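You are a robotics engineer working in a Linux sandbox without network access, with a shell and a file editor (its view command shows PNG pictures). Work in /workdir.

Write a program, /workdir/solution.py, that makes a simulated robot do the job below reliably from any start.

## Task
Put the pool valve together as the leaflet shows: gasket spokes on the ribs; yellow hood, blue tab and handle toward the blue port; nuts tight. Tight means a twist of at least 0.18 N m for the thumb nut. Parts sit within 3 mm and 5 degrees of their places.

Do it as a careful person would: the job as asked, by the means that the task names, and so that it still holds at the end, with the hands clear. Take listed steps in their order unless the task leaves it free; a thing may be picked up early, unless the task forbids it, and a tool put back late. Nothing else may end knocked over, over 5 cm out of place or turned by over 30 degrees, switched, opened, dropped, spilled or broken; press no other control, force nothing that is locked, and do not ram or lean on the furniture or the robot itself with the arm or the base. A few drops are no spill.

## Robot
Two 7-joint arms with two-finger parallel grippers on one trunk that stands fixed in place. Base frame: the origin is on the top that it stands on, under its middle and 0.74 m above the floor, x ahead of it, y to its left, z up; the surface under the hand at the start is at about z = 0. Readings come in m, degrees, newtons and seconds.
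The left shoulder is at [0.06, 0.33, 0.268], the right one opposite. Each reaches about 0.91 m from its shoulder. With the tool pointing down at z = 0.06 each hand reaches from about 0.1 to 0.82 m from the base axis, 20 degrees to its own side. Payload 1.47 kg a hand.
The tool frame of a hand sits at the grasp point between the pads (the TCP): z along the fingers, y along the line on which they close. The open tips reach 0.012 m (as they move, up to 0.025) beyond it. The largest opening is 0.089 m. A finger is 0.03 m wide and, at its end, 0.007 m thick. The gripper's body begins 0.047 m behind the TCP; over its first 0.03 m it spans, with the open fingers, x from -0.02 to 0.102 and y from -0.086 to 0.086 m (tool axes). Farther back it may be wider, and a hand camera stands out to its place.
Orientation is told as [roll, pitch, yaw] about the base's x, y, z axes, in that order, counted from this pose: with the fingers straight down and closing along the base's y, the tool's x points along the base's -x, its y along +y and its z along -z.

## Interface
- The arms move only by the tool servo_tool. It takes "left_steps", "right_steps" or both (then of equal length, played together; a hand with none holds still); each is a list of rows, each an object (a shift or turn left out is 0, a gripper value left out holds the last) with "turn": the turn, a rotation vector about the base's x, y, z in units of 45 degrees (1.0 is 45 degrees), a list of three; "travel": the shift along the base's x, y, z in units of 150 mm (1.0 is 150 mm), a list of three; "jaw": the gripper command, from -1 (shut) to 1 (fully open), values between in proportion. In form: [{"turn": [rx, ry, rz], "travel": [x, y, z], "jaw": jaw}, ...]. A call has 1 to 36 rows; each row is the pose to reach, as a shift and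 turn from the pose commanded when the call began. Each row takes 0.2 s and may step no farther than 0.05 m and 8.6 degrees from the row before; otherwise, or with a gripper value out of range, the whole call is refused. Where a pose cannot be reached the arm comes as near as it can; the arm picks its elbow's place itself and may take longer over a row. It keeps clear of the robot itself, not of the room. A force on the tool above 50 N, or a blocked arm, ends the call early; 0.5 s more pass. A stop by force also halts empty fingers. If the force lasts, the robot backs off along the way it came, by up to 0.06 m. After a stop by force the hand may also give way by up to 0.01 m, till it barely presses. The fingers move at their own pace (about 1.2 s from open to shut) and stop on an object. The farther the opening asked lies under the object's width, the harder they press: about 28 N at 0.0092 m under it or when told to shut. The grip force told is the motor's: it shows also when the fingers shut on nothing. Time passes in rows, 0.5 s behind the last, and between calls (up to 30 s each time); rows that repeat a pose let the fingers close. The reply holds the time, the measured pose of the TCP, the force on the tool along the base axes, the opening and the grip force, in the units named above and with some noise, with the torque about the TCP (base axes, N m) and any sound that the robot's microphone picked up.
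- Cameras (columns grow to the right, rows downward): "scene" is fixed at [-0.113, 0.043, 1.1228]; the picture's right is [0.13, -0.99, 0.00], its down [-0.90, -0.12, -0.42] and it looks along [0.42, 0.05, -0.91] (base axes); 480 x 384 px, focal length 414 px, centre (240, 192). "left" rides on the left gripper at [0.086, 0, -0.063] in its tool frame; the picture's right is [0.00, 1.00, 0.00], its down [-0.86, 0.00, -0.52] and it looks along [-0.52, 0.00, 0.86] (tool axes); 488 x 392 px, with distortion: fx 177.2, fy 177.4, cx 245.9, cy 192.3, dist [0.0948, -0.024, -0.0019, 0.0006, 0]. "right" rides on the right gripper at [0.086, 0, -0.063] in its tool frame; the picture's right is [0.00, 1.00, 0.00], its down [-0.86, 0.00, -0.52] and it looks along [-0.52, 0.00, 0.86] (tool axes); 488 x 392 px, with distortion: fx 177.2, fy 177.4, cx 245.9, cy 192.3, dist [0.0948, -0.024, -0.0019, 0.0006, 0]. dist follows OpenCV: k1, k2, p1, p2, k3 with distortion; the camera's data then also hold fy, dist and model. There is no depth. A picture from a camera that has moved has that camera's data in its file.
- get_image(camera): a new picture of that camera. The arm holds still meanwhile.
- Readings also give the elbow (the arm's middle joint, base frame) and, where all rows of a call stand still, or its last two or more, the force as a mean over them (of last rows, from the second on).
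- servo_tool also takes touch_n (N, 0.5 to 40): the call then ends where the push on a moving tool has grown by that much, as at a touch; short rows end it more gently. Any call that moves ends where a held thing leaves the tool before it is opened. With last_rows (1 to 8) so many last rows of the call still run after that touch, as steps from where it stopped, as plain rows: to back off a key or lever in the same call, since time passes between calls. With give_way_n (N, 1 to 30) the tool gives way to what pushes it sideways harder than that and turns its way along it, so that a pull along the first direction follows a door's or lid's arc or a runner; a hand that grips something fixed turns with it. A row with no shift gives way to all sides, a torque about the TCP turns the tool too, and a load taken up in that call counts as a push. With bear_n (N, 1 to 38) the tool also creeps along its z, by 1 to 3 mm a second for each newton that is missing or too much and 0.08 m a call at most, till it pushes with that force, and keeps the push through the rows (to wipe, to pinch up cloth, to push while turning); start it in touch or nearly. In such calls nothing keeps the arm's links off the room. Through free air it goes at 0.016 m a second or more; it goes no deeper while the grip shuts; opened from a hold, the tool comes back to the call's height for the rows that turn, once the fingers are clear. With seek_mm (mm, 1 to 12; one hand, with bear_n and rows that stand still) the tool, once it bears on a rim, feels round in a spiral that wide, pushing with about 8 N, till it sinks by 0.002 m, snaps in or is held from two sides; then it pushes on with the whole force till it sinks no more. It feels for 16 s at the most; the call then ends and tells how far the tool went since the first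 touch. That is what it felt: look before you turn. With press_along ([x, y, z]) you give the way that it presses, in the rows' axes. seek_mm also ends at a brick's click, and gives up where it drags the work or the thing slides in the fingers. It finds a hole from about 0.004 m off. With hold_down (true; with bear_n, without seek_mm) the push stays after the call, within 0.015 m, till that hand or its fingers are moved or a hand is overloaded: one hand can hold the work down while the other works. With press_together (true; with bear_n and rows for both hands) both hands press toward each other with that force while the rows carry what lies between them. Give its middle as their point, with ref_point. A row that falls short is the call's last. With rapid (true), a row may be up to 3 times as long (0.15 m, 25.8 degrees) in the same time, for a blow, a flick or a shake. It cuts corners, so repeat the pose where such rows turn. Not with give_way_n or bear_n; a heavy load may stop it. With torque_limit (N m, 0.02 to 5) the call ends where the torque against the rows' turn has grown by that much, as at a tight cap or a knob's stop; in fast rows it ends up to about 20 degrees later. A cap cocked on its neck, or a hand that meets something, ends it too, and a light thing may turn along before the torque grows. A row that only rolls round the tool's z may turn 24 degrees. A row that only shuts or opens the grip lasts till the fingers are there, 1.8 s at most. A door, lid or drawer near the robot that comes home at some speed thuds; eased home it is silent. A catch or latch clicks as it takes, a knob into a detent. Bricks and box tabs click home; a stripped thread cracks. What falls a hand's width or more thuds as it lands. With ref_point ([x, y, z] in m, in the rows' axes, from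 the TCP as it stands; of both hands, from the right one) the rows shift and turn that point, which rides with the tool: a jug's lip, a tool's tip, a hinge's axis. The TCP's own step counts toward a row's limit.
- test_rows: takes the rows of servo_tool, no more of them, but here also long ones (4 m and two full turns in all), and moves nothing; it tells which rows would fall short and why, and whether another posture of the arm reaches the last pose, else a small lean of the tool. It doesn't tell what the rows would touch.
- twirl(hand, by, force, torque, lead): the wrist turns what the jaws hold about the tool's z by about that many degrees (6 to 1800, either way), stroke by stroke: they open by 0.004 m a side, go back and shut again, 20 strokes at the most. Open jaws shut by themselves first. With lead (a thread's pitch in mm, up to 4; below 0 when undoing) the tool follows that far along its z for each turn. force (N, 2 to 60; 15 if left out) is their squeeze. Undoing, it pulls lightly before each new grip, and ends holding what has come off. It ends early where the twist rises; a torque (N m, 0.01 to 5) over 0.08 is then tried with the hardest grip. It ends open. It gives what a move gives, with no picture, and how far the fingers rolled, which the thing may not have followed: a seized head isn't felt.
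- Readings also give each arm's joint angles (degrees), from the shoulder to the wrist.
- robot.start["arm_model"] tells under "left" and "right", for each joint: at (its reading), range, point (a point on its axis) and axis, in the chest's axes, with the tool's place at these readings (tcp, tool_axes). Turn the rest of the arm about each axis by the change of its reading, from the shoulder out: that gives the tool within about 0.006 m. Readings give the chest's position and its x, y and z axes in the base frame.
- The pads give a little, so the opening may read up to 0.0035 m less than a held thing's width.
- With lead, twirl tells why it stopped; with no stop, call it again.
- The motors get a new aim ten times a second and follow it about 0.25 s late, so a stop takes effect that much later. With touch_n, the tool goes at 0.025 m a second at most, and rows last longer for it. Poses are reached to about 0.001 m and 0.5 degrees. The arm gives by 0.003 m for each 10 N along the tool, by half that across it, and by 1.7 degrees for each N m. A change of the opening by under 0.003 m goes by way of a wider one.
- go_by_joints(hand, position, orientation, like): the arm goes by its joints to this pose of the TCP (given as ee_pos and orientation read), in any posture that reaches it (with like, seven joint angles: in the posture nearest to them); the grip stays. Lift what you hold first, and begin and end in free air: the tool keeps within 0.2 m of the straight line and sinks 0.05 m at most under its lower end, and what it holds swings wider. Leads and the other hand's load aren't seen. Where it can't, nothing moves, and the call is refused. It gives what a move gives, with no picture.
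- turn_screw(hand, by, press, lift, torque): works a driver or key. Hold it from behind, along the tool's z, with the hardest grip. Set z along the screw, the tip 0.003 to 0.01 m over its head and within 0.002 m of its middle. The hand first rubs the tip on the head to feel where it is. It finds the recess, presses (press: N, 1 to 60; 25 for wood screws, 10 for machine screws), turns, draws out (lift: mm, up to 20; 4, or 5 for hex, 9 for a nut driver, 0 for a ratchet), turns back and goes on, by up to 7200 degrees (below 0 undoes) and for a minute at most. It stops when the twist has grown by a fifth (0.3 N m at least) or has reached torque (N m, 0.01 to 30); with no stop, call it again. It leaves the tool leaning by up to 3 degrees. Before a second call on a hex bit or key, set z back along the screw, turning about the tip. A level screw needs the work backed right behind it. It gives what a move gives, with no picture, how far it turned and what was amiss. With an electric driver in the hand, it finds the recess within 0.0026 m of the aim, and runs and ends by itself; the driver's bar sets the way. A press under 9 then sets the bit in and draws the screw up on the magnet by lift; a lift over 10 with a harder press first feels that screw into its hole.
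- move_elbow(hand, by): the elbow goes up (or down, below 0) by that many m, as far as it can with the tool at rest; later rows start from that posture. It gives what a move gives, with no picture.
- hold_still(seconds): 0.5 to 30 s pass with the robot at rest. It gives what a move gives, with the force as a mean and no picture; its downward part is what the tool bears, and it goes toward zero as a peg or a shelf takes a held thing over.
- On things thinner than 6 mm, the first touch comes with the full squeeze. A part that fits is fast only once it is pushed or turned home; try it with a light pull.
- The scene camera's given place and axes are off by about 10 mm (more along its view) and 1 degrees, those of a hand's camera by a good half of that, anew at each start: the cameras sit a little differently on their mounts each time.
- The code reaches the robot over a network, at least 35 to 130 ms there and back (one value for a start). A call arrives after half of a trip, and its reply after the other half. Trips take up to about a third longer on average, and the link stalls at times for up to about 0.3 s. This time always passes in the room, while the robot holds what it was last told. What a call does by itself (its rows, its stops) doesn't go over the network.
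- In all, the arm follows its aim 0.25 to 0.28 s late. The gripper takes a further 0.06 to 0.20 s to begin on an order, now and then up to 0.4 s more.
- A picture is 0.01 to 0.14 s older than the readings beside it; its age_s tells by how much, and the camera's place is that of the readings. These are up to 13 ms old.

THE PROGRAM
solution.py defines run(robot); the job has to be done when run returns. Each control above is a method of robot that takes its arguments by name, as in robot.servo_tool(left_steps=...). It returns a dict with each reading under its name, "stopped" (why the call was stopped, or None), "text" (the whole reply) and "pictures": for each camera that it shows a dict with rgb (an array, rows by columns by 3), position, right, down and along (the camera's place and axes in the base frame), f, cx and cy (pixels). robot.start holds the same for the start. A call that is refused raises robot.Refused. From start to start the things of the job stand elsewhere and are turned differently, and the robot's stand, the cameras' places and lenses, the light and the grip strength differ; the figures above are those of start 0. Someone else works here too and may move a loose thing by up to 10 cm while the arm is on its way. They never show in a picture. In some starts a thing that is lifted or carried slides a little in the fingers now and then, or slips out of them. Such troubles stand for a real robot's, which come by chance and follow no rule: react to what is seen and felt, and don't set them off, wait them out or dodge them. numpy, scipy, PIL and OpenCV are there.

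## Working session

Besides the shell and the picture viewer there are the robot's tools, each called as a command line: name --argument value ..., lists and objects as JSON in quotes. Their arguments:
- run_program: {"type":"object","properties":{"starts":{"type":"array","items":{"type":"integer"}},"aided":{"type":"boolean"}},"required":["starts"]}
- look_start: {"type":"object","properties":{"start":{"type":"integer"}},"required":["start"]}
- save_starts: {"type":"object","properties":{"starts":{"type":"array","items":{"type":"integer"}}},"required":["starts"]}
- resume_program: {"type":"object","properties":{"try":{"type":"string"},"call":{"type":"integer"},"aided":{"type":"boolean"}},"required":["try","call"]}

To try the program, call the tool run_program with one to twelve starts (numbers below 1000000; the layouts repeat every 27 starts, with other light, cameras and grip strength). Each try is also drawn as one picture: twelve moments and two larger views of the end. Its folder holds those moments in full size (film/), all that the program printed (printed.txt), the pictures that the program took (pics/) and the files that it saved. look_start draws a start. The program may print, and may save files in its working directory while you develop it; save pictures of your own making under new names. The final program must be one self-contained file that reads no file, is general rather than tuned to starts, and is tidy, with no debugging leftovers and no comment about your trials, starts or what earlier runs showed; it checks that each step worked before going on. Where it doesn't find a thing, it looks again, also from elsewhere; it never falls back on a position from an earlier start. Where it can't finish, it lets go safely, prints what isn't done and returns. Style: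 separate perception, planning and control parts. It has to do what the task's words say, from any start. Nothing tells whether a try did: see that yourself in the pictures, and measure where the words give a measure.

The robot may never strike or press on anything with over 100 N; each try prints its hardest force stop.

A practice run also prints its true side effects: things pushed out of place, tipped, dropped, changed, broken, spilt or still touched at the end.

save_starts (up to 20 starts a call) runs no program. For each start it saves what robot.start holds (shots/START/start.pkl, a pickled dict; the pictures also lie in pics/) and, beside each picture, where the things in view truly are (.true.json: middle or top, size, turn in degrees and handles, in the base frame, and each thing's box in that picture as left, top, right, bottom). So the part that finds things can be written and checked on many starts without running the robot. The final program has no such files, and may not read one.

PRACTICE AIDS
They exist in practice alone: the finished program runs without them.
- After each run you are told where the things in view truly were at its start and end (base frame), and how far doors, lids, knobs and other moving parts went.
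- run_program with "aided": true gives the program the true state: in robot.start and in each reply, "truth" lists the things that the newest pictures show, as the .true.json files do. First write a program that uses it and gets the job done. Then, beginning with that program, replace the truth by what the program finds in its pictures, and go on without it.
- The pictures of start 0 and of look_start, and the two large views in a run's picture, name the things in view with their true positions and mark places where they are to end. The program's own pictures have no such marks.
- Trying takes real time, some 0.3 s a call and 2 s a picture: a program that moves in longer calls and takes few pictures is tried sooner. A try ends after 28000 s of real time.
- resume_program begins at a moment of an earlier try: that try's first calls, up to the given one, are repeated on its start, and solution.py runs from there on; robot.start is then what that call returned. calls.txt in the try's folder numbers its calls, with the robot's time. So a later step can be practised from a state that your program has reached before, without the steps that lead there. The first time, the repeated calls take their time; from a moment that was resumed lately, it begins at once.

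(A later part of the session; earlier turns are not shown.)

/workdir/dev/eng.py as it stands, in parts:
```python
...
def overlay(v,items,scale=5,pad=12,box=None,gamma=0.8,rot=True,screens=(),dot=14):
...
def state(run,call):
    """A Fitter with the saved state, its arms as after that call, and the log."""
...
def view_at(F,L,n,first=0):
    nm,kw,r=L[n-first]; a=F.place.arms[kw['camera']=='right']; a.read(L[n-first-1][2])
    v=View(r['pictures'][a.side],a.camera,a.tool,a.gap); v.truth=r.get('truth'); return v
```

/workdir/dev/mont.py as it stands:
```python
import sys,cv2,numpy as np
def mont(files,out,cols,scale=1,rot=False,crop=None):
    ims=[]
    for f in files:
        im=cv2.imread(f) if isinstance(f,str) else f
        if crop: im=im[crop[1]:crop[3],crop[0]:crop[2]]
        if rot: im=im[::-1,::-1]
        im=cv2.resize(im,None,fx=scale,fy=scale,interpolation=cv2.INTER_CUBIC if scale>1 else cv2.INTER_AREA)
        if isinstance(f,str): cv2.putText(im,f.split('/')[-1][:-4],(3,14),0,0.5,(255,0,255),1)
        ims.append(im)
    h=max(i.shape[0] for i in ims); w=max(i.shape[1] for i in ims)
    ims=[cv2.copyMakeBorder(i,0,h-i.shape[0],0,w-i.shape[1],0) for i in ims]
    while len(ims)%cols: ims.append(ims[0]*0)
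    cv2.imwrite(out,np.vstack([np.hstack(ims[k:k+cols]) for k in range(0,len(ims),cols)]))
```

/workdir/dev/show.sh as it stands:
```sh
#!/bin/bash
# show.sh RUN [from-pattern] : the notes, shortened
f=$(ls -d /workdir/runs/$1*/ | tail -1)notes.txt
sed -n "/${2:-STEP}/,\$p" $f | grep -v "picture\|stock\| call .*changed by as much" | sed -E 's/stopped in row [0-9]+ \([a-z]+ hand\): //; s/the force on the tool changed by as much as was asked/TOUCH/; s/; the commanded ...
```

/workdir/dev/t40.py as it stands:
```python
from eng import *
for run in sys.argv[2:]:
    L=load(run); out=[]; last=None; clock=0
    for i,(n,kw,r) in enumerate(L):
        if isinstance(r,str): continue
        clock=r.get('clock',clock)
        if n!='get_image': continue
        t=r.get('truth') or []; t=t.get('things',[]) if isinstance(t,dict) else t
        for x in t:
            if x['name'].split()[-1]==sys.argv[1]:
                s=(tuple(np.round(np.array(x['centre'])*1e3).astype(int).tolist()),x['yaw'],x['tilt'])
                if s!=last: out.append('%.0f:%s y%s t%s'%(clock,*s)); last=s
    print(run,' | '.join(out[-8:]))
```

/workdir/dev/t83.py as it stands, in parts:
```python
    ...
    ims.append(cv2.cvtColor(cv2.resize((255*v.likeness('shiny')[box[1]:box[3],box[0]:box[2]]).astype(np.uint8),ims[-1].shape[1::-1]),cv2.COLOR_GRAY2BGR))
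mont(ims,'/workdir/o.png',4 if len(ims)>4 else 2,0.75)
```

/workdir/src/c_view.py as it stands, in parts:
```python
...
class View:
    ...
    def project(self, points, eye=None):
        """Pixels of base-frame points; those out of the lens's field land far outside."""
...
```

run_program --starts '[103,104,105,106,107,108,109,110,111,112,113,114]' --aided true

```text
start 103: the program ran to its end; ended at 1262 s after 649 calls; force stops 0; side effects: none; picture: runs/030_start103/film.png
truly, at the start (base frame, m): spoked gasket middle [0.492, 0.206, 0.004], turned -84.0 degrees; valve rotor middle [0.464, 0.529, 0.055], turned 161.0 degrees; thrust washer middle [0.459, 0.132, 0.003], turned -76.0 degrees; valve spring middle [0.541, 0.305, 0.012], turned 138.0 degrees; valve cover middle [0.218, -0.023, 0.021], turned 96.0 degrees; valve handle middle [0.48, 0.008, 0.013], turned 116.0 degrees; handle pin middle [0.453, -0.319, 0.018], turned -66.0 degrees; thumb nut middle [0.387, -0.179, 0.009], turned -73.0 degrees; thumb nut middle [0.195, -0.23, 0.009], turned 12.0 degrees; thumb nut middle [0.525, -0.233, 0.009], turned -85.0 degrees; thumb nut middle [0.378, -0.257, 0.009], turned 93.0 degrees; handle rest middle [0.48, -0.074, 0.017], turned -90.0 degrees; pin holder middle [0.453, -0.319, 0.009], turned -66.0 degrees; gasket rest middle [0.34, 0.31, 0.006], turned -90.0 degrees; leaflet middle [0.687, 0.099, 0.133], turned -91.0 degrees
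truly, at the end (base frame, m): valve rotor middle [0.341, 0.1, 0.097], turned -91.0 degrees; valve cover middle [0.34, 0.092, 0.106], turned -90.0 degrees; valve handle middle [0.341, 0.054, 0.123], turned -90.0 degrees; handle pin middle [0.336, 0.1, 0.138], turned -91.0 degrees; thumb nut middle [0.393, 0.047, 0.101], turned -92.0 degrees; thumb nut middle [0.287, 0.153, 0.101], turned -88.0 degrees; thumb nut middle [0.287, 0.047, 0.101], turned -29.0 degrees; thumb nut middle [0.393, 0.153, 0.101], turned 105.0 degrees; gasket rest middle [0.34, 0.31, 0.006], turned -90.0 degrees; handle rest middle [0.48, -0.074, 0.017], turned -90.0 degrees; leaflet middle [0.687, 0.099, 0.133], turned -91.0 degrees
Setback: the washer is not held as planned.
Setback: the fingers missed the spring.
Setback: the nut slipped out of the fingers.
Setback: the handle slipped out of the fingers.
The valve is assembled.
END clock 1262 real 1713

start 104: the program ran to its end; ended at 935 s after 484 calls; force stops 0; side effects: none; picture: runs/030_start104/film.png
truly, at the start (base frame, m): spoked gasket middle [0.502, 0.357, 0.004], turned -84.0 degrees; valve rotor middle [0.249, 0.401, 0.052], turned -75.0 degrees; thrust washer middle [0.144, 0.018, 0.003], turned -29.0 degrees; valve spring middle [0.457, 0.145, 0.012], turned -83.0 degrees; valve cover middle [0.335, -0.235, 0.021], turned 90.0 degrees; valve handle middle [0.098, -0.159, 0.013], turned 89.0 degrees; handle pin middle [0.395, -0.401, 0.018], turned -107.0 degrees; thumb nut middle [0.325, -0.413, 0.009], turned 69.0 degrees; thumb nut middle [0.573, -0.308, 0.009], turned -32.0 degrees; thumb nut middle [0.315, -0.484, 0.009], turned -90.0 degrees; thumb nut middle [0.458, -0.244,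 0.009], turned -28.0 degrees; leaflet middle [0.687, -0.052, 0.133], turned -89.0 degrees; pin holder middle [0.395, -0.401, 0.009], turned -107.0 degrees; handle rest middle [0.48, -0.174, 0.017], turned -90.0 degrees; gasket rest middle [0.34, 0.21, 0.006], turned -90.0 degrees; rotor rest middle [0.34, 0.36, 0.011], turned -90.0 degrees
truly, at the end (base frame, m): valve rotor middle [0.34, 0.0, 0.097], turned -90.0 degrees; valve cover middle [0.339, -0.008, 0.106], turned -90.0 degrees; valve handle middle [0.341, -0.046, 0.123], turned -90.0 degrees; handle pin middle [0.335, 0.0, 0.138], turned -91.0 degrees; thumb nut middle [0.393, 0.053, 0.101], turned 119.0 degrees; thumb nut middle [0.287, 0.053, 0.101], turned -30.0 degrees; thumb nut middle [0.287, -0.053, 0.101], turned -47.0 degrees; thumb nut middle [0.393, -0.053, 0.101], turned -22.0 degrees; gasket rest middle [0.34, 0.21, 0.006], turned -90.0 degrees; handle rest middle [0.48, -0.174, 0.017], turned -90.0 degrees; leaflet middle [0.687, -0.052, 0.133], turned -89.0 degrees
Setback: the fingers missed the nut.
Setback: the nut did not go in.
The valve is assembled.
END clock 935 real 1276

start 105: the program ran to its end; ended at 861 s after 446 calls; force stops 0; side effects: none; picture: runs/030_start105/film.png
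truly, at the start (base frame, m): spoked gasket middle [0.321, 0.28, 0.016], turned -108.0 degrees; valve rotor middle [0.504, 0.219, 0.052], turned -63.0 degrees; thrust washer middle [0.457, 0.508, 0.003], turned 70.0 degrees; valve spring middle [0.517, 0.349, 0.012], turned 42.0 degrees; valve cover middle [0.217, -0.135, 0.021], turned -177.0 degrees; valve handle middle [0.504, -0.012, 0.03], turned -58.0 degrees; handle pin middle [0.5, -0.27, 0.018], turned -94.0 degrees; thumb nut middle [0.4, -0.362, 0.009], turned 177.0 degrees; thumb nut middle [0.394, -0.174, 0.009], turned 173.0 degrees; thumb nut middle [0.488, -0.343, 0.009], turned -2.0 degrees; thumb nut middle [0.24, -0.282, 0.009], turned -156.0 degrees; handle rest middle [0.479, 0.027, 0.017], turned -58.0 degrees; gasket rest middle [0.334, 0.32, 0.006], turned -105.0 degrees; pin holder middle [0.5, -0.27, 0.009], turned -94.0 degrees; leaflet middle [0.689, 0.141, 0.133], turned -92.0 degrees
truly, at the end (base frame, m): valve rotor middle [0.341, 0.1, 0.097], turned -90.0 degrees; valve cover middle [0.34, 0.092, 0.106], turned -90.0 degrees; valve handle middle [0.342, 0.054, 0.123], turned -90.0 degrees; handle pin middle [0.336, 0.1, 0.138], turned -91.0 degrees; thumb nut middle [0.287, 0.047, 0.101], turned -130.0 degrees; thumb nut middle [0.393, 0.047, 0.101], turned -170.0 degrees; thumb nut middle [0.393, 0.153, 0.101], turned 37.0 degrees; thumb nut middle [0.287, 0.153, 0.101], turned 147.0 degrees; handle rest middle [0.479, 0.027, 0.017], turned -58.0 degrees; gasket rest middle [0.334, 0.32, 0.006], turned -104.0 degrees; leaflet middle [0.689, 0.141, 0.133], turned -92.0 degrees
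Setback: the fingers missed the nut.
The valve is assembled.
END clock 860 real 1197

start 106: the program ran to its end; ended at 996 s after 544 calls; force stops 0; side effects: none; picture: runs/030_start106/film.png
truly, at the start (base frame, m): spoked gasket middle [0.482, 0.295, 0.004], turned -81.0 degrees; valve rotor middle [0.174, 0.028, 0.052], turned -63.0 degrees; thrust washer middle [0.479, 0.018, 0.003], turned -91.0 degrees; valve spring middle [0.475, 0.08, 0.012], turned 54.0 degrees; valve cover middle [0.315, -0.228, 0.021], turned -105.0 degrees; valve handle middle [0.518, -0.246, 0.03], turned -86.0 degrees; handle pin middle [0.441, -0.441, 0.018], turned -80.0 degrees; thumb nut middle [0.169, -0.447, 0.009], turned 84.0 degrees; thumb nut middle [0.22, -0.524, 0.009], turned -131.0 degrees; thumb nut middle [0.158, -0.373, 0.009], turned -105.0 degrees; thumb nut middle [0.613, -0.465, 0.009], turned -160.0 degrees; leaflet middle [0.661, -0.022, 0.133], turned -92.0 degrees; handle rest middle [0.515, -0.2, 0.017], turned -86.0 degrees; gasket rest middle [0.34, 0.16, 0.006], turned -90.0 degrees
truly, at the end (base frame, m): valve rotor middle [0.34, -0.05, 0.097], turned -90.0 degrees; valve cover middle [0.34, -0.058, 0.106], turned -90.0 degrees; valve handle middle [0.341, -0.095, 0.123], turned -90.0 degrees; handle pin middle [0.335, -0.05, 0.138], turned -91.0 degrees; thumb nut middle [0.287, 0.003, 0.101], turned 168.0 degrees; thumb nut middle [0.287, -0.103, 0.101], turned -65.0 degrees; thumb nut middle [0.393, -0.103, 0.101], turned -70.0 degrees; thumb nut middle [0.393, 0.003, 0.101], turned -146.0 degrees; gasket rest middle [0.34, 0.16, 0.006], turned -90.0 degrees; handle rest middle [0.515, -0.2, 0.017],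 turned -86.0 degrees; leaflet middle [0.661, -0.022, 0.133], turned -92.0 degrees
Setback: the fingers missed the gasket.
Setback: the left arm has no clear way.
Setback: the left arm has no clear way.
Setback: the nut did not go in.
Setback: the nut did not go in.
The valve is assembled.
END clock 996 real 1417

start 107: the program ran to its end; ended at 1204 s after 668 calls; force stops 0; side effects: none; picture: runs/030_start107/film.png
truly, at the start (base frame, m): spoked gasket middle [0.295, 0.3, 0.016], turned 11.0 degrees; valve rotor middle [0.194, 0.54, 0.052], turned -91.0 degrees; thrust washer middle [0.459, 0.316, 0.003], turned 56.0 degrees; valve spring middle [0.329, 0.481, 0.012], turned 8.0 degrees; valve cover middle [0.312, -0.09, 0.021], turned -176.0 degrees; valve handle middle [0.475, 0.191, 0.013], turned 162.0 degrees; handle pin middle [0.346, -0.333, 0.018], turned -64.0 degrees; thumb nut middle [0.517, -0.166, 0.009], turned -47.0 degrees; thumb nut middle [0.253, -0.342, 0.009], turned 153.0 degrees; thumb nut middle [0.369, -0.231, 0.009], turned -162.0 degrees; thumb nut middle [0.593, -0.17, 0.009], turned 58.0 degrees; handle rest middle [0.48, -0.074, 0.017], turned -90.0 degrees; pin holder middle [0.346, -0.333, 0.009], turned -64.0 degrees; leaflet middle [0.679, 0.1, 0.133], turned -90.0 degrees; gasket rest middle [0.34, 0.31, 0.006], turned -90.0 degrees
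truly, at the end (base frame, m): valve rotor middle [0.341, 0.1, 0.097], turned -89.0 degrees; valve cover middle [0.341, 0.092, 0.106], turned -90.0 degrees; valve handle middle [0.342, 0.054, 0.123], turned -89.0 degrees; handle pin middle [0.336, 0.1, 0.139], turned -91.0 degrees; thumb nut middle [0.393, 0.153, 0.101], turned -22.0 degrees; thumb nut middle [0.287, 0.047, 0.101], turned 41.0 degrees; thumb nut middle [0.393, 0.047, 0.101], turned 174.0 degrees; thumb nut middle [0.287, 0.153, 0.101], turned 84.0 degrees; pin holder middle [0.189, 0.106, 0.009], turned 41.0 degrees; gasket rest middle [0.34, 0.31, 0.006], turned -90.0 degrees; handle rest middle [0.48, -0.074, 0.017], turned -90.0 degrees; leaflet middle [0.679, 0.1, 0.133], turned -90.0 degrees
Setback: the spring slipped out of the fingers.
Setback: the fingers missed the nut.
Setback: the nut did not go in.
Setback: the fingers missed the pin.
Setback: the fingers missed the pin.
Setback: the fingers missed the pin.
Setback: the pin did not go in.
The valve is assembled.
END clock 1204 real 1688

start 108: the program ran to its end; ended at 938 s after 493 calls; force stops 0; side effects: none; picture: runs/030_start108/film.png
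truly, at the start (base frame, m): spoked gasket middle [0.263, 0.294, 0.016], turned -37.0 degrees; valve rotor middle [0.213, 0.503, 0.052], turned 79.0 degrees; thrust washer middle [0.22, 0.024, 0.003], turned 65.0 degrees; valve spring middle [0.468, 0.414, 0.012], turned 89.0 degrees; valve cover middle [0.236, -0.152, 0.021], turned 110.0 degrees; valve handle middle [0.47, 0.216, 0.013], turned -53.0 degrees; handle pin middle [0.429, -0.166, 0.018], turned -118.0 degrees; thumb nut middle [0.409, -0.441, 0.009], turned -94.0 degrees; thumb nut middle [0.525, -0.242, 0.009], turned 28.0 degrees; thumb nut middle [0.442, -0.358, 0.009], turned 146.0 degrees; thumb nut middle [0.291, -0.344, 0.009], turned -170.0 degrees; handle rest middle [0.48, -0.074, 0.017], turned -90.0 degrees; leaflet middle [0.676, 0.046, 0.133], turned -86.0 degrees; gasket rest middle [0.304, 0.317, 0.006], turned -112.0 degrees; pin holder middle [0.429, -0.166, 0.009], turned -118.0 degrees
truly, at the end (base frame, m): valve rotor middle [0.341, 0.1, 0.097], turned -90.0 degrees; valve cover middle [0.341, 0.091, 0.106], turned -90.0 degrees; valve handle middle [0.341, 0.055, 0.123], turned -90.0 degrees; handle pin middle [0.336, 0.1, 0.139], turned -91.0 degrees; thumb nut middle [0.287, 0.047, 0.101], turned -33.0 degrees; thumb nut middle [0.393, 0.047, 0.101], turned 54.0 degrees; thumb nut middle [0.393, 0.153, 0.101], turned 178.0 degrees; thumb nut middle [0.287, 0.153, 0.101], turned -127.0 degrees; gasket rest middle [0.303, 0.317, 0.006], turned -112.0 degrees; handle rest middle [0.48, -0.074, 0.017], turned -90.0 degrees; pin holder middle [0.43, -0.166, 0.009], turned -118.0 degrees; leaflet middle [0.676, 0.046, 0.133], turned -86.0 degrees
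Setback: the fingers missed the nut.
Setback: the handle did not go in.
The valve is assembled.
END clock 938 real 1341

start 109: the program ran to its end; ended at 892 s after 477 calls; force stops 0; side effects: none; picture: runs/030_start109/film.png
truly, at the start (base frame, m): spoked gasket middle [0.478, 0.114, 0.004], turned -43.0 degrees; valve rotor middle [0.369, 0.273, 0.055], turned 73.0 degrees; thrust washer middle [0.324, 0.485, 0.003], turned -4.0 degrees; valve spring middle [0.562, 0.316, 0.012], turned 75.0 degrees; valve cover middle [0.195, -0.125, 0.021], turned -102.0 degrees; valve handle middle [0.467, -0.255, 0.013], turned -10.0 degrees; handle pin middle [0.467, -0.371, 0.018], turned -69.0 degrees; thumb nut middle [0.334, -0.488, 0.009], turned -87.0 degrees; thumb nut middle [0.335, -0.37, 0.009], turned -143.0 degrees; thumb nut middle [0.565, -0.349, 0.009], turned 38.0 degrees; thumb nut middle [0.272, -0.348, 0.009], turned 37.0 degrees; handle rest middle [0.48, -0.174, 0.017], turned -90.0 degrees; pin holder middle [0.467, -0.371, 0.009], turned -69.0 degrees; gasket rest middle [0.34, 0.21, 0.006], turned -90.0 degrees; leaflet middle [0.686, -0.05, 0.133], turned -90.0 degrees; rotor rest middle [0.34, 0.36, 0.011], turned -90.0 degrees
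truly, at the end (base frame, m): valve rotor middle [0.34, 0.001, 0.097], turned -90.0 degrees; valve cover middle [0.339, -0.007, 0.106], turned -90.0 degrees; valve handle middle [0.341, -0.045, 0.123], turned -90.0 degrees; handle pin middle [0.335, 0.0, 0.138], turned -91.0 degrees; thumb nut middle [0.287, -0.053, 0.101], turned -41.0 degrees; thumb nut middle [0.287, 0.053, 0.101], turned -87.0 degrees; thumb nut middle [0.393, 0.053, 0.101], turned 60.0 degrees; thumb nut middle [0.393, -0.053, 0.101], turned -105.0 degrees; gasket rest middle [0.34, 0.21, 0.006], turned -90.0 degrees; handle rest middle [0.48, -0.174, 0.017], turned -90.0 degrees; leaflet middle [0.686, -0.05, 0.133], turned -90.0 degrees
Setback: the rotor did not go in.
The valve is assembled.
END clock 892 real 1296

start 110: the program ran to its end; ended at 929 s after 498 calls; force stops 0; side effects: none; picture: runs/030_start110/film.png
truly, at the start (base frame, m): spoked gasket middle [0.177, 0.148, 0.004], turned -147.0 degrees; valve rotor middle [0.233, 0.416, 0.052], turned -131.0 degrees; thrust washer middle [0.52, 0.24, 0.003], turned 132.0 degrees; valve spring middle [0.422, 0.104, 0.012], turned 114.0 degrees; valve cover middle [0.16, -0.135, 0.021], turned -84.0 degrees; valve handle middle [0.414, -0.081, 0.03], turned -113.0 degrees; handle pin middle [0.319, -0.271, 0.018], turned -59.0 degrees; thumb nut middle [0.275, -0.404, 0.009], turned -88.0 degrees; thumb nut middle [0.397, -0.428, 0.009], turned 121.0 degrees; thumb nut middle [0.201, -0.463, 0.009], turned 141.0 degrees; thumb nut middle [0.159, -0.529, 0.009], turned -114.0 degrees; handle rest middle [0.432, -0.039, 0.017], turned -113.0 degrees; leaflet middle [0.613, -0.044, 0.133], turned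 -89.0 degrees; pin holder middle [0.319, -0.271, 0.009], turned -59.0 degrees; gasket rest middle [0.29, 0.21, 0.006], turned -90.0 degrees
truly, at the end (base frame, m): valve rotor middle [0.291, 0.0, 0.097], turned -90.0 degrees; valve cover middle [0.29, -0.008, 0.106], turned -90.0 degrees; valve handle middle [0.291, -0.047, 0.123], turned -90.0 degrees; handle pin middle [0.286, 0.0, 0.138], turned -90.0 degrees; thumb nut middle [0.343, -0.053, 0.101], turned -49.0 degrees; thumb nut middle [0.237, 0.053, 0.101], turned -169.0 degrees; thumb nut middle [0.343, 0.053, 0.101], turned -152.0 degrees; thumb nut middle [0.237, -0.053, 0.101], turned -18.0 degrees; handle rest middle [0.432, -0.039, 0.017], turned -113.0 degrees; gasket rest middle [0.29, 0.21, 0.006], turned -90.0 degrees; leaflet middle [0.613, -0.044, 0.133], turned -89.0 degrees; pin holder middle [0.317, -0.27, 0.009], turned -59.0 degrees; rotor rest middle [0.291, 0.334, 0.011], turned -69.0 degrees
Setback: the nut did not go in.
The valve is assembled.
END clock 929 real 1310

start 111: the program ran to its end; ended at 671 s after 390 calls; force stops 0; side effects: none; picture: runs/030_start111/film.png
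truly, at the start (base frame, m): spoked gasket middle [0.462, 0.061, 0.004], turned -4.0 degrees; valve rotor middle [0.182, 0.127, 0.052], turned -38.0 degrees; thrust washer middle [0.518, 0.259, 0.003], turned 148.0 degrees; valve spring middle [0.218, -0.021, 0.012], turned 17.0 degrees; valve cover middle [0.305, -0.311, 0.021], turned -107.0 degrees; valve handle middle [0.484, -0.197, 0.03], turned -104.0 degrees; handle pin middle [0.543, -0.468, 0.018], turned -70.0 degrees; thumb nut middle [0.375, -0.584, 0.009], turned 127.0 degrees; thumb nut middle [0.356, -0.476, 0.009], turned -144.0 degrees; thumb nut middle [0.554, -0.57, 0.009], turned -164.0 degrees; thumb nut middle [0.601, -0.323, 0.009], turned -106.0 degrees; pin holder middle [0.543, -0.468, 0.009], turned -70.0 degrees; leaflet middle [0.661, -0.061, 0.133], turned -96.0 degrees; handle rest middle [0.495, -0.152, 0.017], turned -104.0 degrees; gasket rest middle [0.34, 0.11, 0.006], turned -90.0 degrees
truly, at the end (base frame, m): spoked gasket middle [0.462, 0.061, 0.004], turned -4.0 degrees; valve rotor middle [0.182, 0.127, 0.052], turned -38.0 degrees; thrust washer middle [0.518, 0.259, 0.003], turned 148.0 degrees; valve spring middle [0.218, -0.021, 0.012], turned 17.0 degrees; valve cover middle [0.305, -0.311, 0.021], turned -107.0 degrees; valve handle middle [0.484, -0.197, 0.03], turned -104.0 degrees; handle pin middle [0.543, -0.468, 0.018], turned -70.0 degrees; thumb nut middle [0.375, -0.584, 0.009], turned 127.0 degrees; thumb nut middle [0.356, -0.476, 0.009], turned -144.0 degrees; thumb nut middle [0.554, -0.57, 0.009], turned -164.0 degrees; thumb nut middle [0.601, -0.323, 0.009], turned -106.0 degrees; gasket rest middle [0.34, 0.11, 0.006], turned -90.0 degrees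; leaflet middle [0.661, -0.061, 0.133], turned -96.0 degrees; handle rest middle [0.495, -0.152, 0.017], turned -104.0 degrees; rotor rest middle [0.231, 0.229, 0.011], turned -79.0 degrees
Setback: there is no way to take the gasket as it seems to lie.
Setback: there is no way to take the gasket as it seems to lie.
Setback: there is no way to take the gasket as it seems to lie.
Setback: there is no way to take the gasket as it seems to lie.
Setback: there is no way to take the gasket as it seems to lie.
Stopped: step too long. Not fitted: gasket, rotor, washer, spring, cover, nut, nut, nut, nut, handle, pin.
The left hand could not be taken clear: step too long.
END clock 671 real 784

start 112: the program ran to its end; ended at 941 s after 484 calls; force stops 0; side effects: none; picture: runs/030_start112/film.png
truly, at the start (base frame, m): spoked gasket middle [0.524, 0.625, 0.004], turned -18.0 degrees; valve rotor middle [0.392, 0.405, 0.053], turned 172.0 degrees; thrust washer middle [0.399, 0.53, 0.003], turned -70.0 degrees; valve cover middle [0.185, -0.007, 0.021], turned -63.0 degrees; valve handle middle [0.472, 0.216, 0.013], turned 108.0 degrees; handle pin middle [0.37, -0.038, 0.018], turned -120.0 degrees; thumb nut middle [0.29, -0.267, 0.009], turned -41.0 degrees; thumb nut middle [0.144, -0.192, 0.009], turned 107.0 degrees; thumb nut middle [0.32, -0.188, 0.009], turned 40.0 degrees; thumb nut middle [0.248, -0.168, 0.009], turned 127.0 degrees; leaflet middle [0.606, 0.254, 0.133], turned -84.0 degrees; gasket rest middle [0.29, 0.46, 0.006], turned -90.0 degrees; handle rest middle [0.43, 0.076, 0.017], turned -90.0 degrees; pin holder middle [0.37, -0.038, 0.009], turned -120.0 degrees; rotor rest middle [0.29, 0.61, 0.011],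 turned -90.0 degrees
truly, at the end (base frame, m): valve rotor middle [0.29, 0.25, 0.097], turned -90.0 degrees; valve cover middle [0.29, 0.241, 0.106], turned -90.0 degrees; valve handle middle [0.291, 0.204, 0.123], turned -90.0 degrees; handle pin middle [0.285, 0.25, 0.138], turned -88.0 degrees; thumb nut middle [0.237, 0.197, 0.101], turned -42.0 degrees; thumb nut middle [0.343, 0.303, 0.101], turned 33.0 degrees; thumb nut middle [0.237, 0.303, 0.101], turned 81.0 degrees; thumb nut middle [0.343, 0.197, 0.101], turned 149.0 degrees; gasket rest middle [0.29, 0.46, 0.006], turned -90.0 degrees; handle rest middle [0.43, 0.076, 0.017], turned -90.0 degrees; leaflet middle [0.607, 0.254, 0.133], turned -84.0 degrees; pin holder middle [0.371, -0.04, 0.009], turned -120.0 degrees
Setback: the nut did not go in.
The valve is assembled.
END clock 941 real 1316

start 113: the program ran to its end; ended at 1023 s after 498 calls; force stops 0; side effects: none; picture: runs/030_start113/film.png
truly, at the start (base frame, m): spoked gasket middle [0.388, 0.387, 0.007], turned -84.0 degrees; valve rotor middle [0.154, 0.617, 0.054], turned 177.0 degrees; thrust washer middle [0.332, 0.399, 0.003], turned 76.0 degrees; valve spring middle [0.429, 0.548, 0.012], turned 90.0 degrees; valve cover middle [0.22, -0.018, 0.021], turned -85.0 degrees; valve handle middle [0.387, 0.128, 0.013], turned 141.0 degrees; handle pin middle [0.452, -0.113, 0.018], turned -104.0 degrees; thumb nut middle [0.074, -0.229, 0.009], turned -8.0 degrees; thumb nut middle [0.223, -0.338, 0.009], turned 129.0 degrees; thumb nut middle [0.461, -0.176, 0.009], turned 97.0 degrees; thumb nut middle [0.06, -0.131, 0.009], turned -70.0 degrees; handle rest middle [0.38, 0.026, 0.017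], turned -90.0 degrees; leaflet middle [0.578, 0.191, 0.133], turned -91.0 degrees; pin holder middle [0.452, -0.113, 0.009], turned -104.0 degrees; gasket rest middle [0.24, 0.41, 0.006], turned -90.0 degrees
truly, at the end (base frame, m): valve rotor middle [0.241, 0.2, 0.097], turned -90.0 degrees; valve cover middle [0.24, 0.192, 0.106], turned -90.0 degrees; valve handle middle [0.241, 0.154, 0.123], turned -90.0 degrees; handle pin middle [0.236, 0.2, 0.138], turned -90.0 degrees; thumb nut middle [0.187, 0.253, 0.101], turned -103.0 degrees; thumb nut middle [0.187, 0.147, 0.101], turned 120.0 degrees; thumb nut middle [0.293, 0.253, 0.101], turned 119.0 degrees; thumb nut middle [0.293, 0.147, 0.101], turned -94.0 degrees; gasket rest middle [0.24, 0.41, 0.006], turned -90.0 degrees; handle rest middle [0.38, 0.026, 0.017], turned -90.0 degrees; leaflet middle [0.578, 0.191, 0.133], turned -91.0 degrees
Setback: the fingers missed the nut.
Setback: the handle did not go in.
The valve is assembled.
END clock 1023 real 1430

start 114: the program ran to its end; ended at 1021 s after 543 calls; force stops 0; side effects: none; picture: runs/030_start114/film.png
truly, at the start (base frame, m): spoked gasket middle [0.316, 0.308, 0.015], turned 35.0 degrees; valve rotor middle [0.531, 0.458, 0.052], turned -117.0 degrees; thrust washer middle [0.503, 0.318, 0.003], turned -159.0 degrees; valve spring middle [0.284, 0.555, 0.012], turned -94.0 degrees; valve cover middle [0.23, -0.099, 0.021], turned 78.0 degrees; valve handle middle [0.484, 0.099, 0.013], turned 96.0 degrees; handle pin middle [0.42, -0.188, 0.018], turned -109.0 degrees; thumb nut middle [0.517, -0.222, 0.009], turned 18.0 degrees; thumb nut middle [0.327, -0.306, 0.009], turned -105.0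 degrees; thumb nut middle [0.26, -0.259, 0.009], turned 128.0 degrees; thumb nut middle [0.227, -0.379, 0.009], turned -140.0 degrees; handle rest middle [0.48, -0.074, 0.017], turned -90.0 degrees; leaflet middle [0.667, 0.164, 0.133], turned -82.0 degrees; pin holder middle [0.42, -0.188, 0.009], turned -109.0 degrees; gasket rest middle [0.289, 0.341, 0.006], turned -86.0 degrees
truly, at the end (base frame, m): valve rotor middle [0.34, 0.1, 0.097], turned -90.0 degrees; valve cover middle [0.339, 0.092, 0.106], turned -90.0 degrees; valve handle middle [0.341, 0.054, 0.123], turned -90.0 degrees; handle pin middle [0.335, 0.1, 0.138], turned -92.0 degrees; thumb nut middle [0.393, 0.047, 0.101], turned 39.0 degrees; thumb nut middle [0.393, 0.153, 0.101], turned -81.0 degrees; thumb nut middle [0.287, 0.153, 0.101], turned 58.0 degrees; thumb nut middle [0.287, 0.047, 0.101], turned 149.0 degrees; gasket rest middle [0.289, 0.341, 0.006], turned -86.0 degrees; handle rest middle [0.48, -0.074, 0.017], turned -90.0 degrees; pin holder middle [0.42, -0.188, 0.009], turned -109.0 degrees; leaflet middle [0.667, 0.164, 0.133], turned -82.0 degrees
Setback: the fingers missed the nut.
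Setback: the pin did not go in.
The valve is assembled.
END clock 1021 real 1477
```

```bash
cd /workdir; W=200 dev/show.sh 030_start111 "calibrated" "settled\|before\|loose\|stroke\|travel" | head -40; grep stock runs/030_start111/notes.txt | cut -c1-160; echo; W=200 dev/show.sh 030_start107 "STEP 10" "settled\|before\|loose\|stroke\|travel" | uniq | head -80; python3 dev/t40.py holder 030_start107;  python3 dev/t40.py pin 030_start107
```

```text
 69.7 calibrated 0.3874 (340.0 -99.9 -0.0 y-89.9 t0.0) 
 69.7 STEP 0 gasket after call 41 
 69.7 SETBACK there is no way to take the gasket as it seems to lie 
 99.0 find gasket [0.4617 0.0605 0.0032] 0.5718 (462.2 60.7 0.2 y-3.5 t0.2) | err [0.2 -0.3 0.2] true y-4 t0
 99.0 choose gasket (462.2 60.7 0.2 y-3.5 t0.2) to_seat 1.103 left (475.6 33.9 26.4 y-63.5 t179.8) | err [0.2 -0.3 0.2] true y-4 t0
 109.9 track gasket 0.7663 (462.2 60.4 -0.8 y-3.4 t0.2) 2 | err [0.2 -0.7 -0.8] true y-4 t0
 109.9 SETBACK there is no way to take the gasket as it seems to lie 
 120.6 find gasket [0.4622 0.0603 0.0032] 0.4559 (462.1 60.6 0.3 y-3.4 t0.3) | err [0.1 -0.4 0.3] true y-4 t0
 130.9 track gasket 0.7755 (462.3 60.5 -0.7 y-3.5 t0.3) 2 | err [0.3 -0.5 -0.7] true y-4 t0
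 130.9 choose gasket (462.3 60.5 -0.7 y-3.5 t0.3) to_seat 2.579 left (446.1 93.0 28.6 y-63.5 t165.3) | err [0.3 -0.5 -0.7] true y-4 t0
 141.2 track gasket 0.7793 (462.2 60.5 -0.8 y-3.4 t0.2) 4 | err [0.2 -0.5 -0.8] true y-4 t0
 141.2 SETBACK there is no way to take the gasket as it seems to lie 
 152.0 find gasket [0.4622 0.0605 0.0032] 0.36 (462.1 60.6 0.1 y-3.5 t0.3) | err [0.1 -0.4 0.1] true y-4 t0
 162.3 track gasket 0.77 (462.1 60.3 -0.6 y-3.5 t0.3) 2 | err [0.1 -0.7 -0.6] true y-4 t0
 175.6 find gasket [0.34 -0.0999 -0. ] 0.391 (460.7 59.0 1.9 y-3.4 t0.8) | err [-1.2 -2. 1.9] true y-4 t0
 188.9 track gasket 0.7691 (462.2 60.4 -0.7 y-3.5 t0.2) 2 | err [0.2 -0.6 -0.7] true y-4 t0
 198.7 find gasket [0.45 0.128 0. ] 0.3878 (462.2 60.6 -0.1 y-3.4 t0.4) | err [0.2 -0.4 -0.1] true y-4 t0
 209.0 track gasket 0.7616 (462.3 60.6 -0.9 y-3.4 t0.2) 2 | err [0.3 -0.4 -0.9] true y-4 t0
 222.0 find gasket [0.45 -0.1 0. ] 0.397 (461.9 59.6 0.7 y-3.4 t0.3) | err [-0.1 -1.4 0.7] true y-4 t0
 235.2 track gasket 0.7567 (462.3 60.4 -1.0 y-3.4 t0.3) 2 | err [0.4 -0.6 -1. ] true y-4 t0
 247.5 find gasket [0.2 0.128 0. ] 0 
 256.1 find gasket [0.45 0.356 0. ] 0 
 268.3 find gasket [0.2 -0.1 0. ] 0 
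 280.4 find gasket [0.45 -0.328 0. ] 0 
 290.7 find gasket [0.2 0.356 0. ] 0 
 301.2 find gasket [0.2 -0.328 0. ] 0 
 311.2 find gasket [0.45 -0.556 0. ] 0 
 323.8 find gasket [0.2 -0.556 0. ] 0 
 333.7 find gasket [0.3489 -0.0999 0.0528] 0.3904 (461.3 59.5 0.7 y-3.5 t0.4) | err [-0.7 -1.5 0.7] true y-4 t0
 348.2 track gasket 0.7617 (462.3 60.5 -0.6 y-3.5 t0.1) 2 | err [0.3 -0.5 -0.6] true y-4 t0
 348.2 choose gasket (462.1 60.3 -0.6 y-3.5 t0.3) to_seat 1.081 left (432.3 62.1 25.7 y-3.5 t179.7) | err [0.1 -0.7 -0.6] true y-4 t0
 355.7 track gasket 0.7743 (462.3 60.4 -0.7 y-3.5 t0.2) 4 | err [0.3 -0.6 -0.7] true y-4 t0
 355.7 SETBACK there is no way to take the gasket as it seems to lie 
 368.4 find gasket [0.4623 0.0604 0.0033] 0.2938 (462.2 60.5 0.5 y-3.5 t0.4) | err [0.1 -0.4 0.5] true y-4 t0
 378.6 track gasket 0.7733 (462.3 60.3 -0.5 y-3.5 t0.2) 2 | err [0.3 -0.7 -0.5] true y-4 t0
 391.2 find gasket [0.34 -0.0999 -0. ] 0.3131 (460.9 59.4 1.6 y-3.5 t0.6) | err [-1.1 -1.6 1.6] true y-4 t0
 404.9 track gasket 0.772 (462.3 60.5 -0.7 y-3.4 t0.2) 2 | err [0.3 -0.6 -0.7] true y-4 t0
 416.9 find gasket [0.45 0.128 0. ] 0.3047 (462.2 60.7 0.2 y-3.5 t0.2) | err [0.2 -0.3 0.2] true y-4 t0
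 427.2 track gasket 0.7743 (462.2 60.5 -0.5 y-3.5 t0.1) 2 | err [0.2 -0.5 -0.5] true y-4 t0
 440.4 find gasket [0.45 -0.1 0. ] 0.319 (461.7 59.8 0.4 y-3.4 t0.1) | err [-0.3 -1.2 0.4] true y-4 t0
  25.3 stock leaflet 0.65 (661.1 -61.9 1.8 y-96.4 t4.0) | err [ 9.2 -1.6  1. ] true y-96 t0
  25.3 stock body 0.68 (338.5 -100.8 -2.8 y-89.6 t0.6) 
  69.7 stock cover 0.92 (308.2 -302.4 0.0 y-107.4 t0.3) | err [ 0.7  0.7 -0.8] true y-107 t0
  69.7 stock rotor 0.75 (175.2 135.6 16.8 y-38.4 t15.2) | err [-1.7  0.4  0.5] true y-38 t16
  69.7 stock gasket 0.68 (461.7 60.5 -0.8 y-3.6 t0.2) | err [-0.3 -0.5 -0.8] true y-4 t0
  69.7 stock handle 0.91 (496.3 -151.4 31.0 y-103.7 t0.3) | err [ 1.4  0.7 -3.1] true y-104 t0
  69.7 stock nut 0.68 (553.6 -568.4 0.8 y0.0 t1.6) | err [-0.3  1.4  0.3] true y-164 t0
  69.7 stock nut 0.66 (600.2 -322.9 0.3 y0.0 t0.3) | err [-0.7  0.  -0.2] true y-106 t0
  69.7 stock nut 0.65 (375.0 -582.9 0.5 y0.0 t0.1) | err [  19.  -106.9   -0. ] true y-144 t0
  69.7 stock nut 0.64 (357.1 -475.8 -0.2 y-0.0 t0.7) | err [ 1.1  0.2 -0.7] true y-144 t0
  69.7 stock washer 0.64 (517.3 259.7 0.3 y0.0 t0.8) | err [-0.7  0.7  0.3] true y148 t0
  69.7 stock pin 0.6 (535.8 -470.5 19.1 y111.3 t91.9) | err [0.1 0.3 0.8] true y-70 t90
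  69.7 stock spring 0.55 (217.8 -21.6 0.8 y-0.0 t2.5) | err [-0.6 -0.3  0.8] true y17 t0

 937.8 STEP 10 pin after call 497 
 937.8 choose pin (340.4 -336.6 19.1 y118.0 t89.4) table 8.368 right (347.4 -332.9 41.4 y28.0 t162.6) | err [1.3 0. 1.2] true y-64 t90
 949.3 track pin 0.6401 (339.8 -336.6 17.5 y118.4 t90.0) 2 | err [0.6 0.1 -0.5] true y-64 t90
 956.8 at grip [0.88 -0.01 1.39] 
 957.9 clasp pin 0.0151 0.016 [0.01 0.19 0.01] 
 962.5 regard pin (468.7 -328.7 62.5 y88.2 t90.1) 0.4914 | err [-0.5 0.1 -1.5] true y-92 t90
 962.5 final pin (469.6 -328.6 63.0 y88.2 t90.1) | err [0.4 0.1 -1. ] true y-92 t90
 968.1 choose pin (472.5 -329.3 17.3 y89.7 t90.1) to_seat 3.191 right (448.8 -329.1 39.5 y-0.3 t162.1) | err [3.3 -0.3 -46.7] true y-92 t90
 975.0 track pin 0.7096 (472.1 -325.1 18.0 y84.1 t90.7) 2 | err [0.9 2.1 -0.1] true y-90 t90
 983.2 at grip [-0.97 0.81 4.51] TOUCH 
 986.1 SETBACK the fingers missed the pin 
 989.1 choose pin (472.1 -325.1 18.0 y84.1 t90.7) to_seat 4.706 right (448.8 -322.7 40.5 y-5.9 t162.7) | err [0.9 2.1 -0.1] true y-90 t90
 995.9 track pin 0.6889 (474.8 -327.0 16.9 y87.2 t90.1) 2 | err [0.6 -0.4 -1.1] true y-93 t90
1005.5 at grip [-1.63 0.55 6.25] TOUCH 
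1008.2 SETBACK the fingers missed the pin 
1011.4 choose pin (474.8 -327.0 16.9 y87.2 t90.1) to_seat 6.216 right (451.1 -325.8 39.2 y-2.8 t162.1) | err [0.6 -0.4 -1.1] true y-93 t90
1018.1 track pin 0.7471 (478.9 -325.0 17.2 y81.4 t90.2) 2 | err [0.6 0.8 -0.8] true y-93 t90
1026.1 at grip [-1.47 0.9 4.5 ] TOUCH 
1029.1 SETBACK the fingers missed the pin 
1032.1 choose pin (478.9 -325.0 17.2 y81.4 t90.2) to_seat 7.43 right (455.5 -321.5 39.5 y-8.6 t162.2) | err [0.6 0.8 -0.8] true y-93 t90
1039.0 track pin 0.7856 (479.3 -326.5 16.8 y82.6 t89.5) 2 | err [0.1 0.5 -1.1] true y-94 t90
1044.9 at grip [1.23 0.71 0.01] 
1046.3 clasp pin 0.0161 0.016 [0.49 -0.17 1.25] 
1053.0 regard pin (290.6 101.6 163.3 y90.6 t90.2) 0.6124 | err [0.4 -0.4 -0.7] true y-89 t91
1053.0 final pin (290.6 101.6 163.4 y90.6 t90.2) | err [0.4 -0.3 -0.6] true y-89 t91
1056.2 insert [-39.22 0.37 -0.09] [0.0988 0.1915 0.0918] [0.7 0.5 -0.5] 
1060.0 insert [-13.06 1.17 0.76] [0.0994 0.2915 0.0917] [-0.7 -0.6 -0.2] TOUCH 
1065.0 insert [-38.19 -0.89 -2.45] [-0.2819 0.0935 0.0673] [-0.6 0.1 -0.7] 
1067.2 insert [-28.43 -1.33 -3.27] [-0.094 -0.3074 0.0293] [-2.5 0.4 -0.4] TOUCH 
1068.6 insert [-37.79 0.26 2.95] [-0.1869 0.093 0.0984] [-0.4 0. -0.2] 
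1070.8 insert [-28.19 1.56 3.15] [-0.1869 0.093 0.0984] [-1.7 0.6 -0.5] TOUCH 
1075.5 insert [-38.29 -0.64 -5.45] [-0.1869 0.093 0.0984] [-0.6 0.5 -1. ] 
1078.0 insert [-28.45 0.77 -6. ] [0.2876 -0.0096 0.1544] [-1.6 0.6 -0.4] TOUCH 
1078.0 SETBACK the pin did not go in 
1085.6 regard pin (180.7 143.5 67.8 y179.1 t90.0) 0.5541 | err [-0.2 0.3 -1.2] true y-1 t90
1085.6 final pin (180.6 143.8 69.0 y179.1 t90.0) | err [-0.2 0.6 -0. ] true y-1 t90
1106.2 INSPECT handle 0.995 (340.8 101.5 125.5 y-89.3 t1.3) [2.27 1.5 ] 2 | err [-0.7 0.2 -1.6] true y-89 t0
1106.2 choose pin (180.1 142.4 17.6 y179.4 t89.9) to_seat 3.315 right (179.9 118.6 39.8 y89.4 t161.9) | err [8.2 -6.8 7.6] true y22 t111
1119.7 track pin 0.751 (173.4 152.8 7.7 y-166.4 t90.3) 1 | err [-0.5 3.4 -2.3] true y22 t111
1119.7 choose pin (173.4 152.8 7.7 y-166.4 t90.3) to_seat 2.454 right (177.1 137.4 28.4 y-76.4 t179.7) | err [-0.5 3.4 -2.3] true y22 t111
1128.7 track pin 0.5125 (173.6 152.1 10.8 y-167.3 t100.8) 3 | err [-0.1 2.6 -0.7] true y22 t111
1128.7 choose pin (173.6 152.1 10.8 y-167.2 t100.8) to_seat 2.801 right (177.8 133.4 37.1 y-77.2 t172.8) | err [-0.1 2.6 -0.7] true y22 t111
1138.4 track pin 0.553 (173.8 150.1 12.4 y-166.9 t111.6) 4 | err [-0. 0.1 -0.5] true y22 t111
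1138.4 choose pin (173.8 150.1 12.4 y-165.0 t111.6) to_seat 4.13 right (177.4 136.7 41.8 y-75.0 t176.4) | err [-0. 0.1 -0.5] true y22 t111
1149.5 track pin 0.5375 (174.2 149.7 13.0 y-161.3 t111.8) 4 | err [0.3 -0.3 0.1] true y22 t111
1157.9 at grip [0.3 0.04 -1.2 ] 
1159.3 clasp pin 0.0159 0.016 [-0.08 0.16 0.16] 
1169.9 regard pin (292.7 100.1 164.1 y89.8 t90.0) 0.5641 | err [2.5 0.1 -0.9] true y-90 t91
1169.9 final pin (291.1 100.1 164.7 y89.8 t90.0) | err [0.9 0. -0.3] true y-90 t91
1173.9 insert [-38.58 -0.01 0.48] [-0.324 -0.0929 0.2521] [0.3 -0.7 -0.9] 
1179.5 insert [2.42 -0.15 0.98] [-0.3241 -0.0926 0.1521] [-0.2 0.9 -0.9] TOUCH 
1187.2 pushed [1.26 0.9 -1.05] [-1.9 -0.2 1.6] 0 
1192.0 INSPECT pin 0.5383 (328.7 100.1 137.5 y90.9 t82.7) [1.57 4.39] 1 | err [0.5 0.2 -0.6] true y-91 t87
1201.4 INSPECT pin 0.5795 (328.2 100.0 137.6 y90.4 t85.9) [1.18 2.5 ] 2 | err [0. 0.1 -0.8] true y-91 t87
1203.6 END real 1688 cpu 60.13 
030_start107 972:(439, -321, 9) y-61.0 t0 | 993:(440, -322, 9) y-61.0 t0 | 1015:(444, -323, 9) y-60.0 t0 | 1036:(444, -326, 9) y-59.0 t0 | 1053:(254, 94, 156) y-50.0 t1 | 1086:(188, 107, 60) y40.0 t1 | 1101:(188, 106, 9) y42.0 t0 | 1170:(189, 106, 9) y41.0 t0
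030_start107 993:(482, -327, 18) y-93.0 t90 | 1015:(486, -327, 18) y-93.0 t90 | 1036:(487, -328, 18) y-94.0 t90 | 1053:(298, 102, 164) y-89.0 t91 | 1086:(181, 151, 69) y-1.0 t90 | 1101:(172, 157, 10) y22.0 t111 | 1170:(298, 100, 165) y-90.0 t91 | 1192:(336, 100, 139) y-91.0 t87
```

```bash
cd /workdir/dev; grep picture ../runs/030_start107/notes.txt | awk '$1>937{printf "%s:%s ",$1,$3}'; cat > t86.py <<'EOF'
"""crops round a true thing: RUN STATE name half pics..."""
from eng import *
F,L=state(sys.argv[1],int(sys.argv[2])); ims=[]; h=int(sys.argv[4])
for n in map(int,sys.argv[5:]):
    v=view_at(F,L,n); t=[t for t in v.truth if t['name'].endswith(sys.argv[3])]
    c=v.project(np.array(t[0]['centre'])).astype(int) if t else np.array([244,250]); c=np.clip(c,h,v.size-h); box=[c[0]-h,c[1]-h,c[0]+h,c[1]+h]
    ims.append(overlay(v,[],scale=440,box=box)); cv2.putText(ims[-1],str(n),(3,14),0,0.5,(255,0,255),1)
    print(n,[(x['name'],x['centre'],x['size'],x['yaw'],x['tilt']) for x in v.truth if 'pin' in x['name']])
mont(ims,'/workdir/o.png',4)
EOF
P=$(grep picture ../runs/030_start107/notes.txt | awk '$1>937 && $1<1102{printf "%s ",$3}'); OPENBLAS_NUM_THREADS=1 python3 t86.py 030_start107 497 pin 60 $P
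```

```text
937.8:497 945.3:501 949.3:504 962.5:514 971.6:520 975.0:523 992.6:535 995.9:538 1014.8:552 1018.1:555 1035.6:567 1039.0:570 1053.0:578 1085.6:601 1101.2:608 1106.2:611 1115.4:615 1119.7:618 1124.7:621 1128.7:624 1134.5:627 1138.4:630 1144.5:633 1149.5:636 1169.9:647 1192.0:663 1201.4:667 497 [('handle pin', [0.346, -0.333, 0.018], [0.016, 0.016, 0.047], -64.0, 90)]
501 [('handle pin', [0.346, -0.333, 0.018], [0.016, 0.016, 0.047], -64.0, 90), ('pin holder', [0.346, -0.333, 0.009], [0.05, 0.06, 0.018], -64.0, 0)]
504 [('handle pin', [0.346, -0.333, 0.018], [0.016, 0.016, 0.047], -64.0, 90), ('pin holder', [0.346, -0.333, 0.009], [0.05, 0.06, 0.018], -64.0, 0)]
514 [('handle pin', [0.477, -0.329, 0.064], [0.016, 0.016, 0.047], -92.0, 90), ('pin holder', [0.438, -0.321, 0.009], [0.05, 0.06, 0.018], -61.0, 0)]
520 [('handle pin', [0.479, -0.328, 0.018], [0.016, 0.016, 0.047], -90.0, 90), ('pin holder', [0.439, -0.321, 0.009], [0.05, 0.06, 0.018], -61.0, 0)]
523 [('handle pin', [0.479, -0.328, 0.018], [0.016, 0.016, 0.047], -90.0, 90), ('pin holder', [0.439, -0.321, 0.009], [0.05, 0.06, 0.018], -61.0, 0)]
535 [('handle pin', [0.482, -0.327, 0.018], [0.016, 0.016, 0.047], -93.0, 90), ('pin holder', [0.44, -0.322, 0.009], [0.05, 0.06, 0.018], -61.0, 0)]
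538 [('handle pin', [0.482, -0.327, 0.018], [0.016, 0.016, 0.047], -93.0, 90), ('pin holder', [0.44, -0.322, 0.009], [0.05, 0.06, 0.018], -61.0, 0)]
552 [('handle pin', [0.486, -0.327, 0.018], [0.016, 0.016, 0.047], -93.0, 90), ('pin holder', [0.444, -0.323, 0.009], [0.05, 0.06, 0.018], -60.0, 0)]
555 [('handle pin', [0.486, -0.327, 0.018], [0.016, 0.016, 0.047], -93.0, 90), ('pin holder', [0.444, -0.323, 0.009], [0.05, 0.06, 0.018], -60.0, 0)]
567 [('handle pin', [0.487, -0.328, 0.018], [0.016, 0.016, 0.047], -94.0, 90), ('pin holder', [0.444, -0.326, 0.009], [0.05, 0.06, 0.018], -59.0, 0)]
570 [('handle pin', [0.487, -0.328, 0.018], [0.016, 0.016, 0.047], -94.0, 90), ('pin holder', [0.444, -0.326, 0.009], [0.05, 0.06, 0.018], -59.0, 0)]
578 [('handle pin', [0.298, 0.102, 0.164], [0.016, 0.016, 0.047], -89.0, 91), ('pin holder', [0.254, 0.094, 0.156], [0.05, 0.06, 0.018], -50.0, 1)]
601 [('handle pin', [0.181, 0.151, 0.069], [0.016, 0.016, 0.047], -1.0, 90), ('pin holder', [0.188, 0.107, 0.06], [0.05, 0.06, 0.018], 40.0, 1)]
608 [('handle pin', [0.172, 0.157, 0.01], [0.016, 0.016, 0.047], 22.0, 111), ('pin holder', [0.188, 0.106, 0.009], [0.05, 0.06, 0.018], 42.0, 0)]
```

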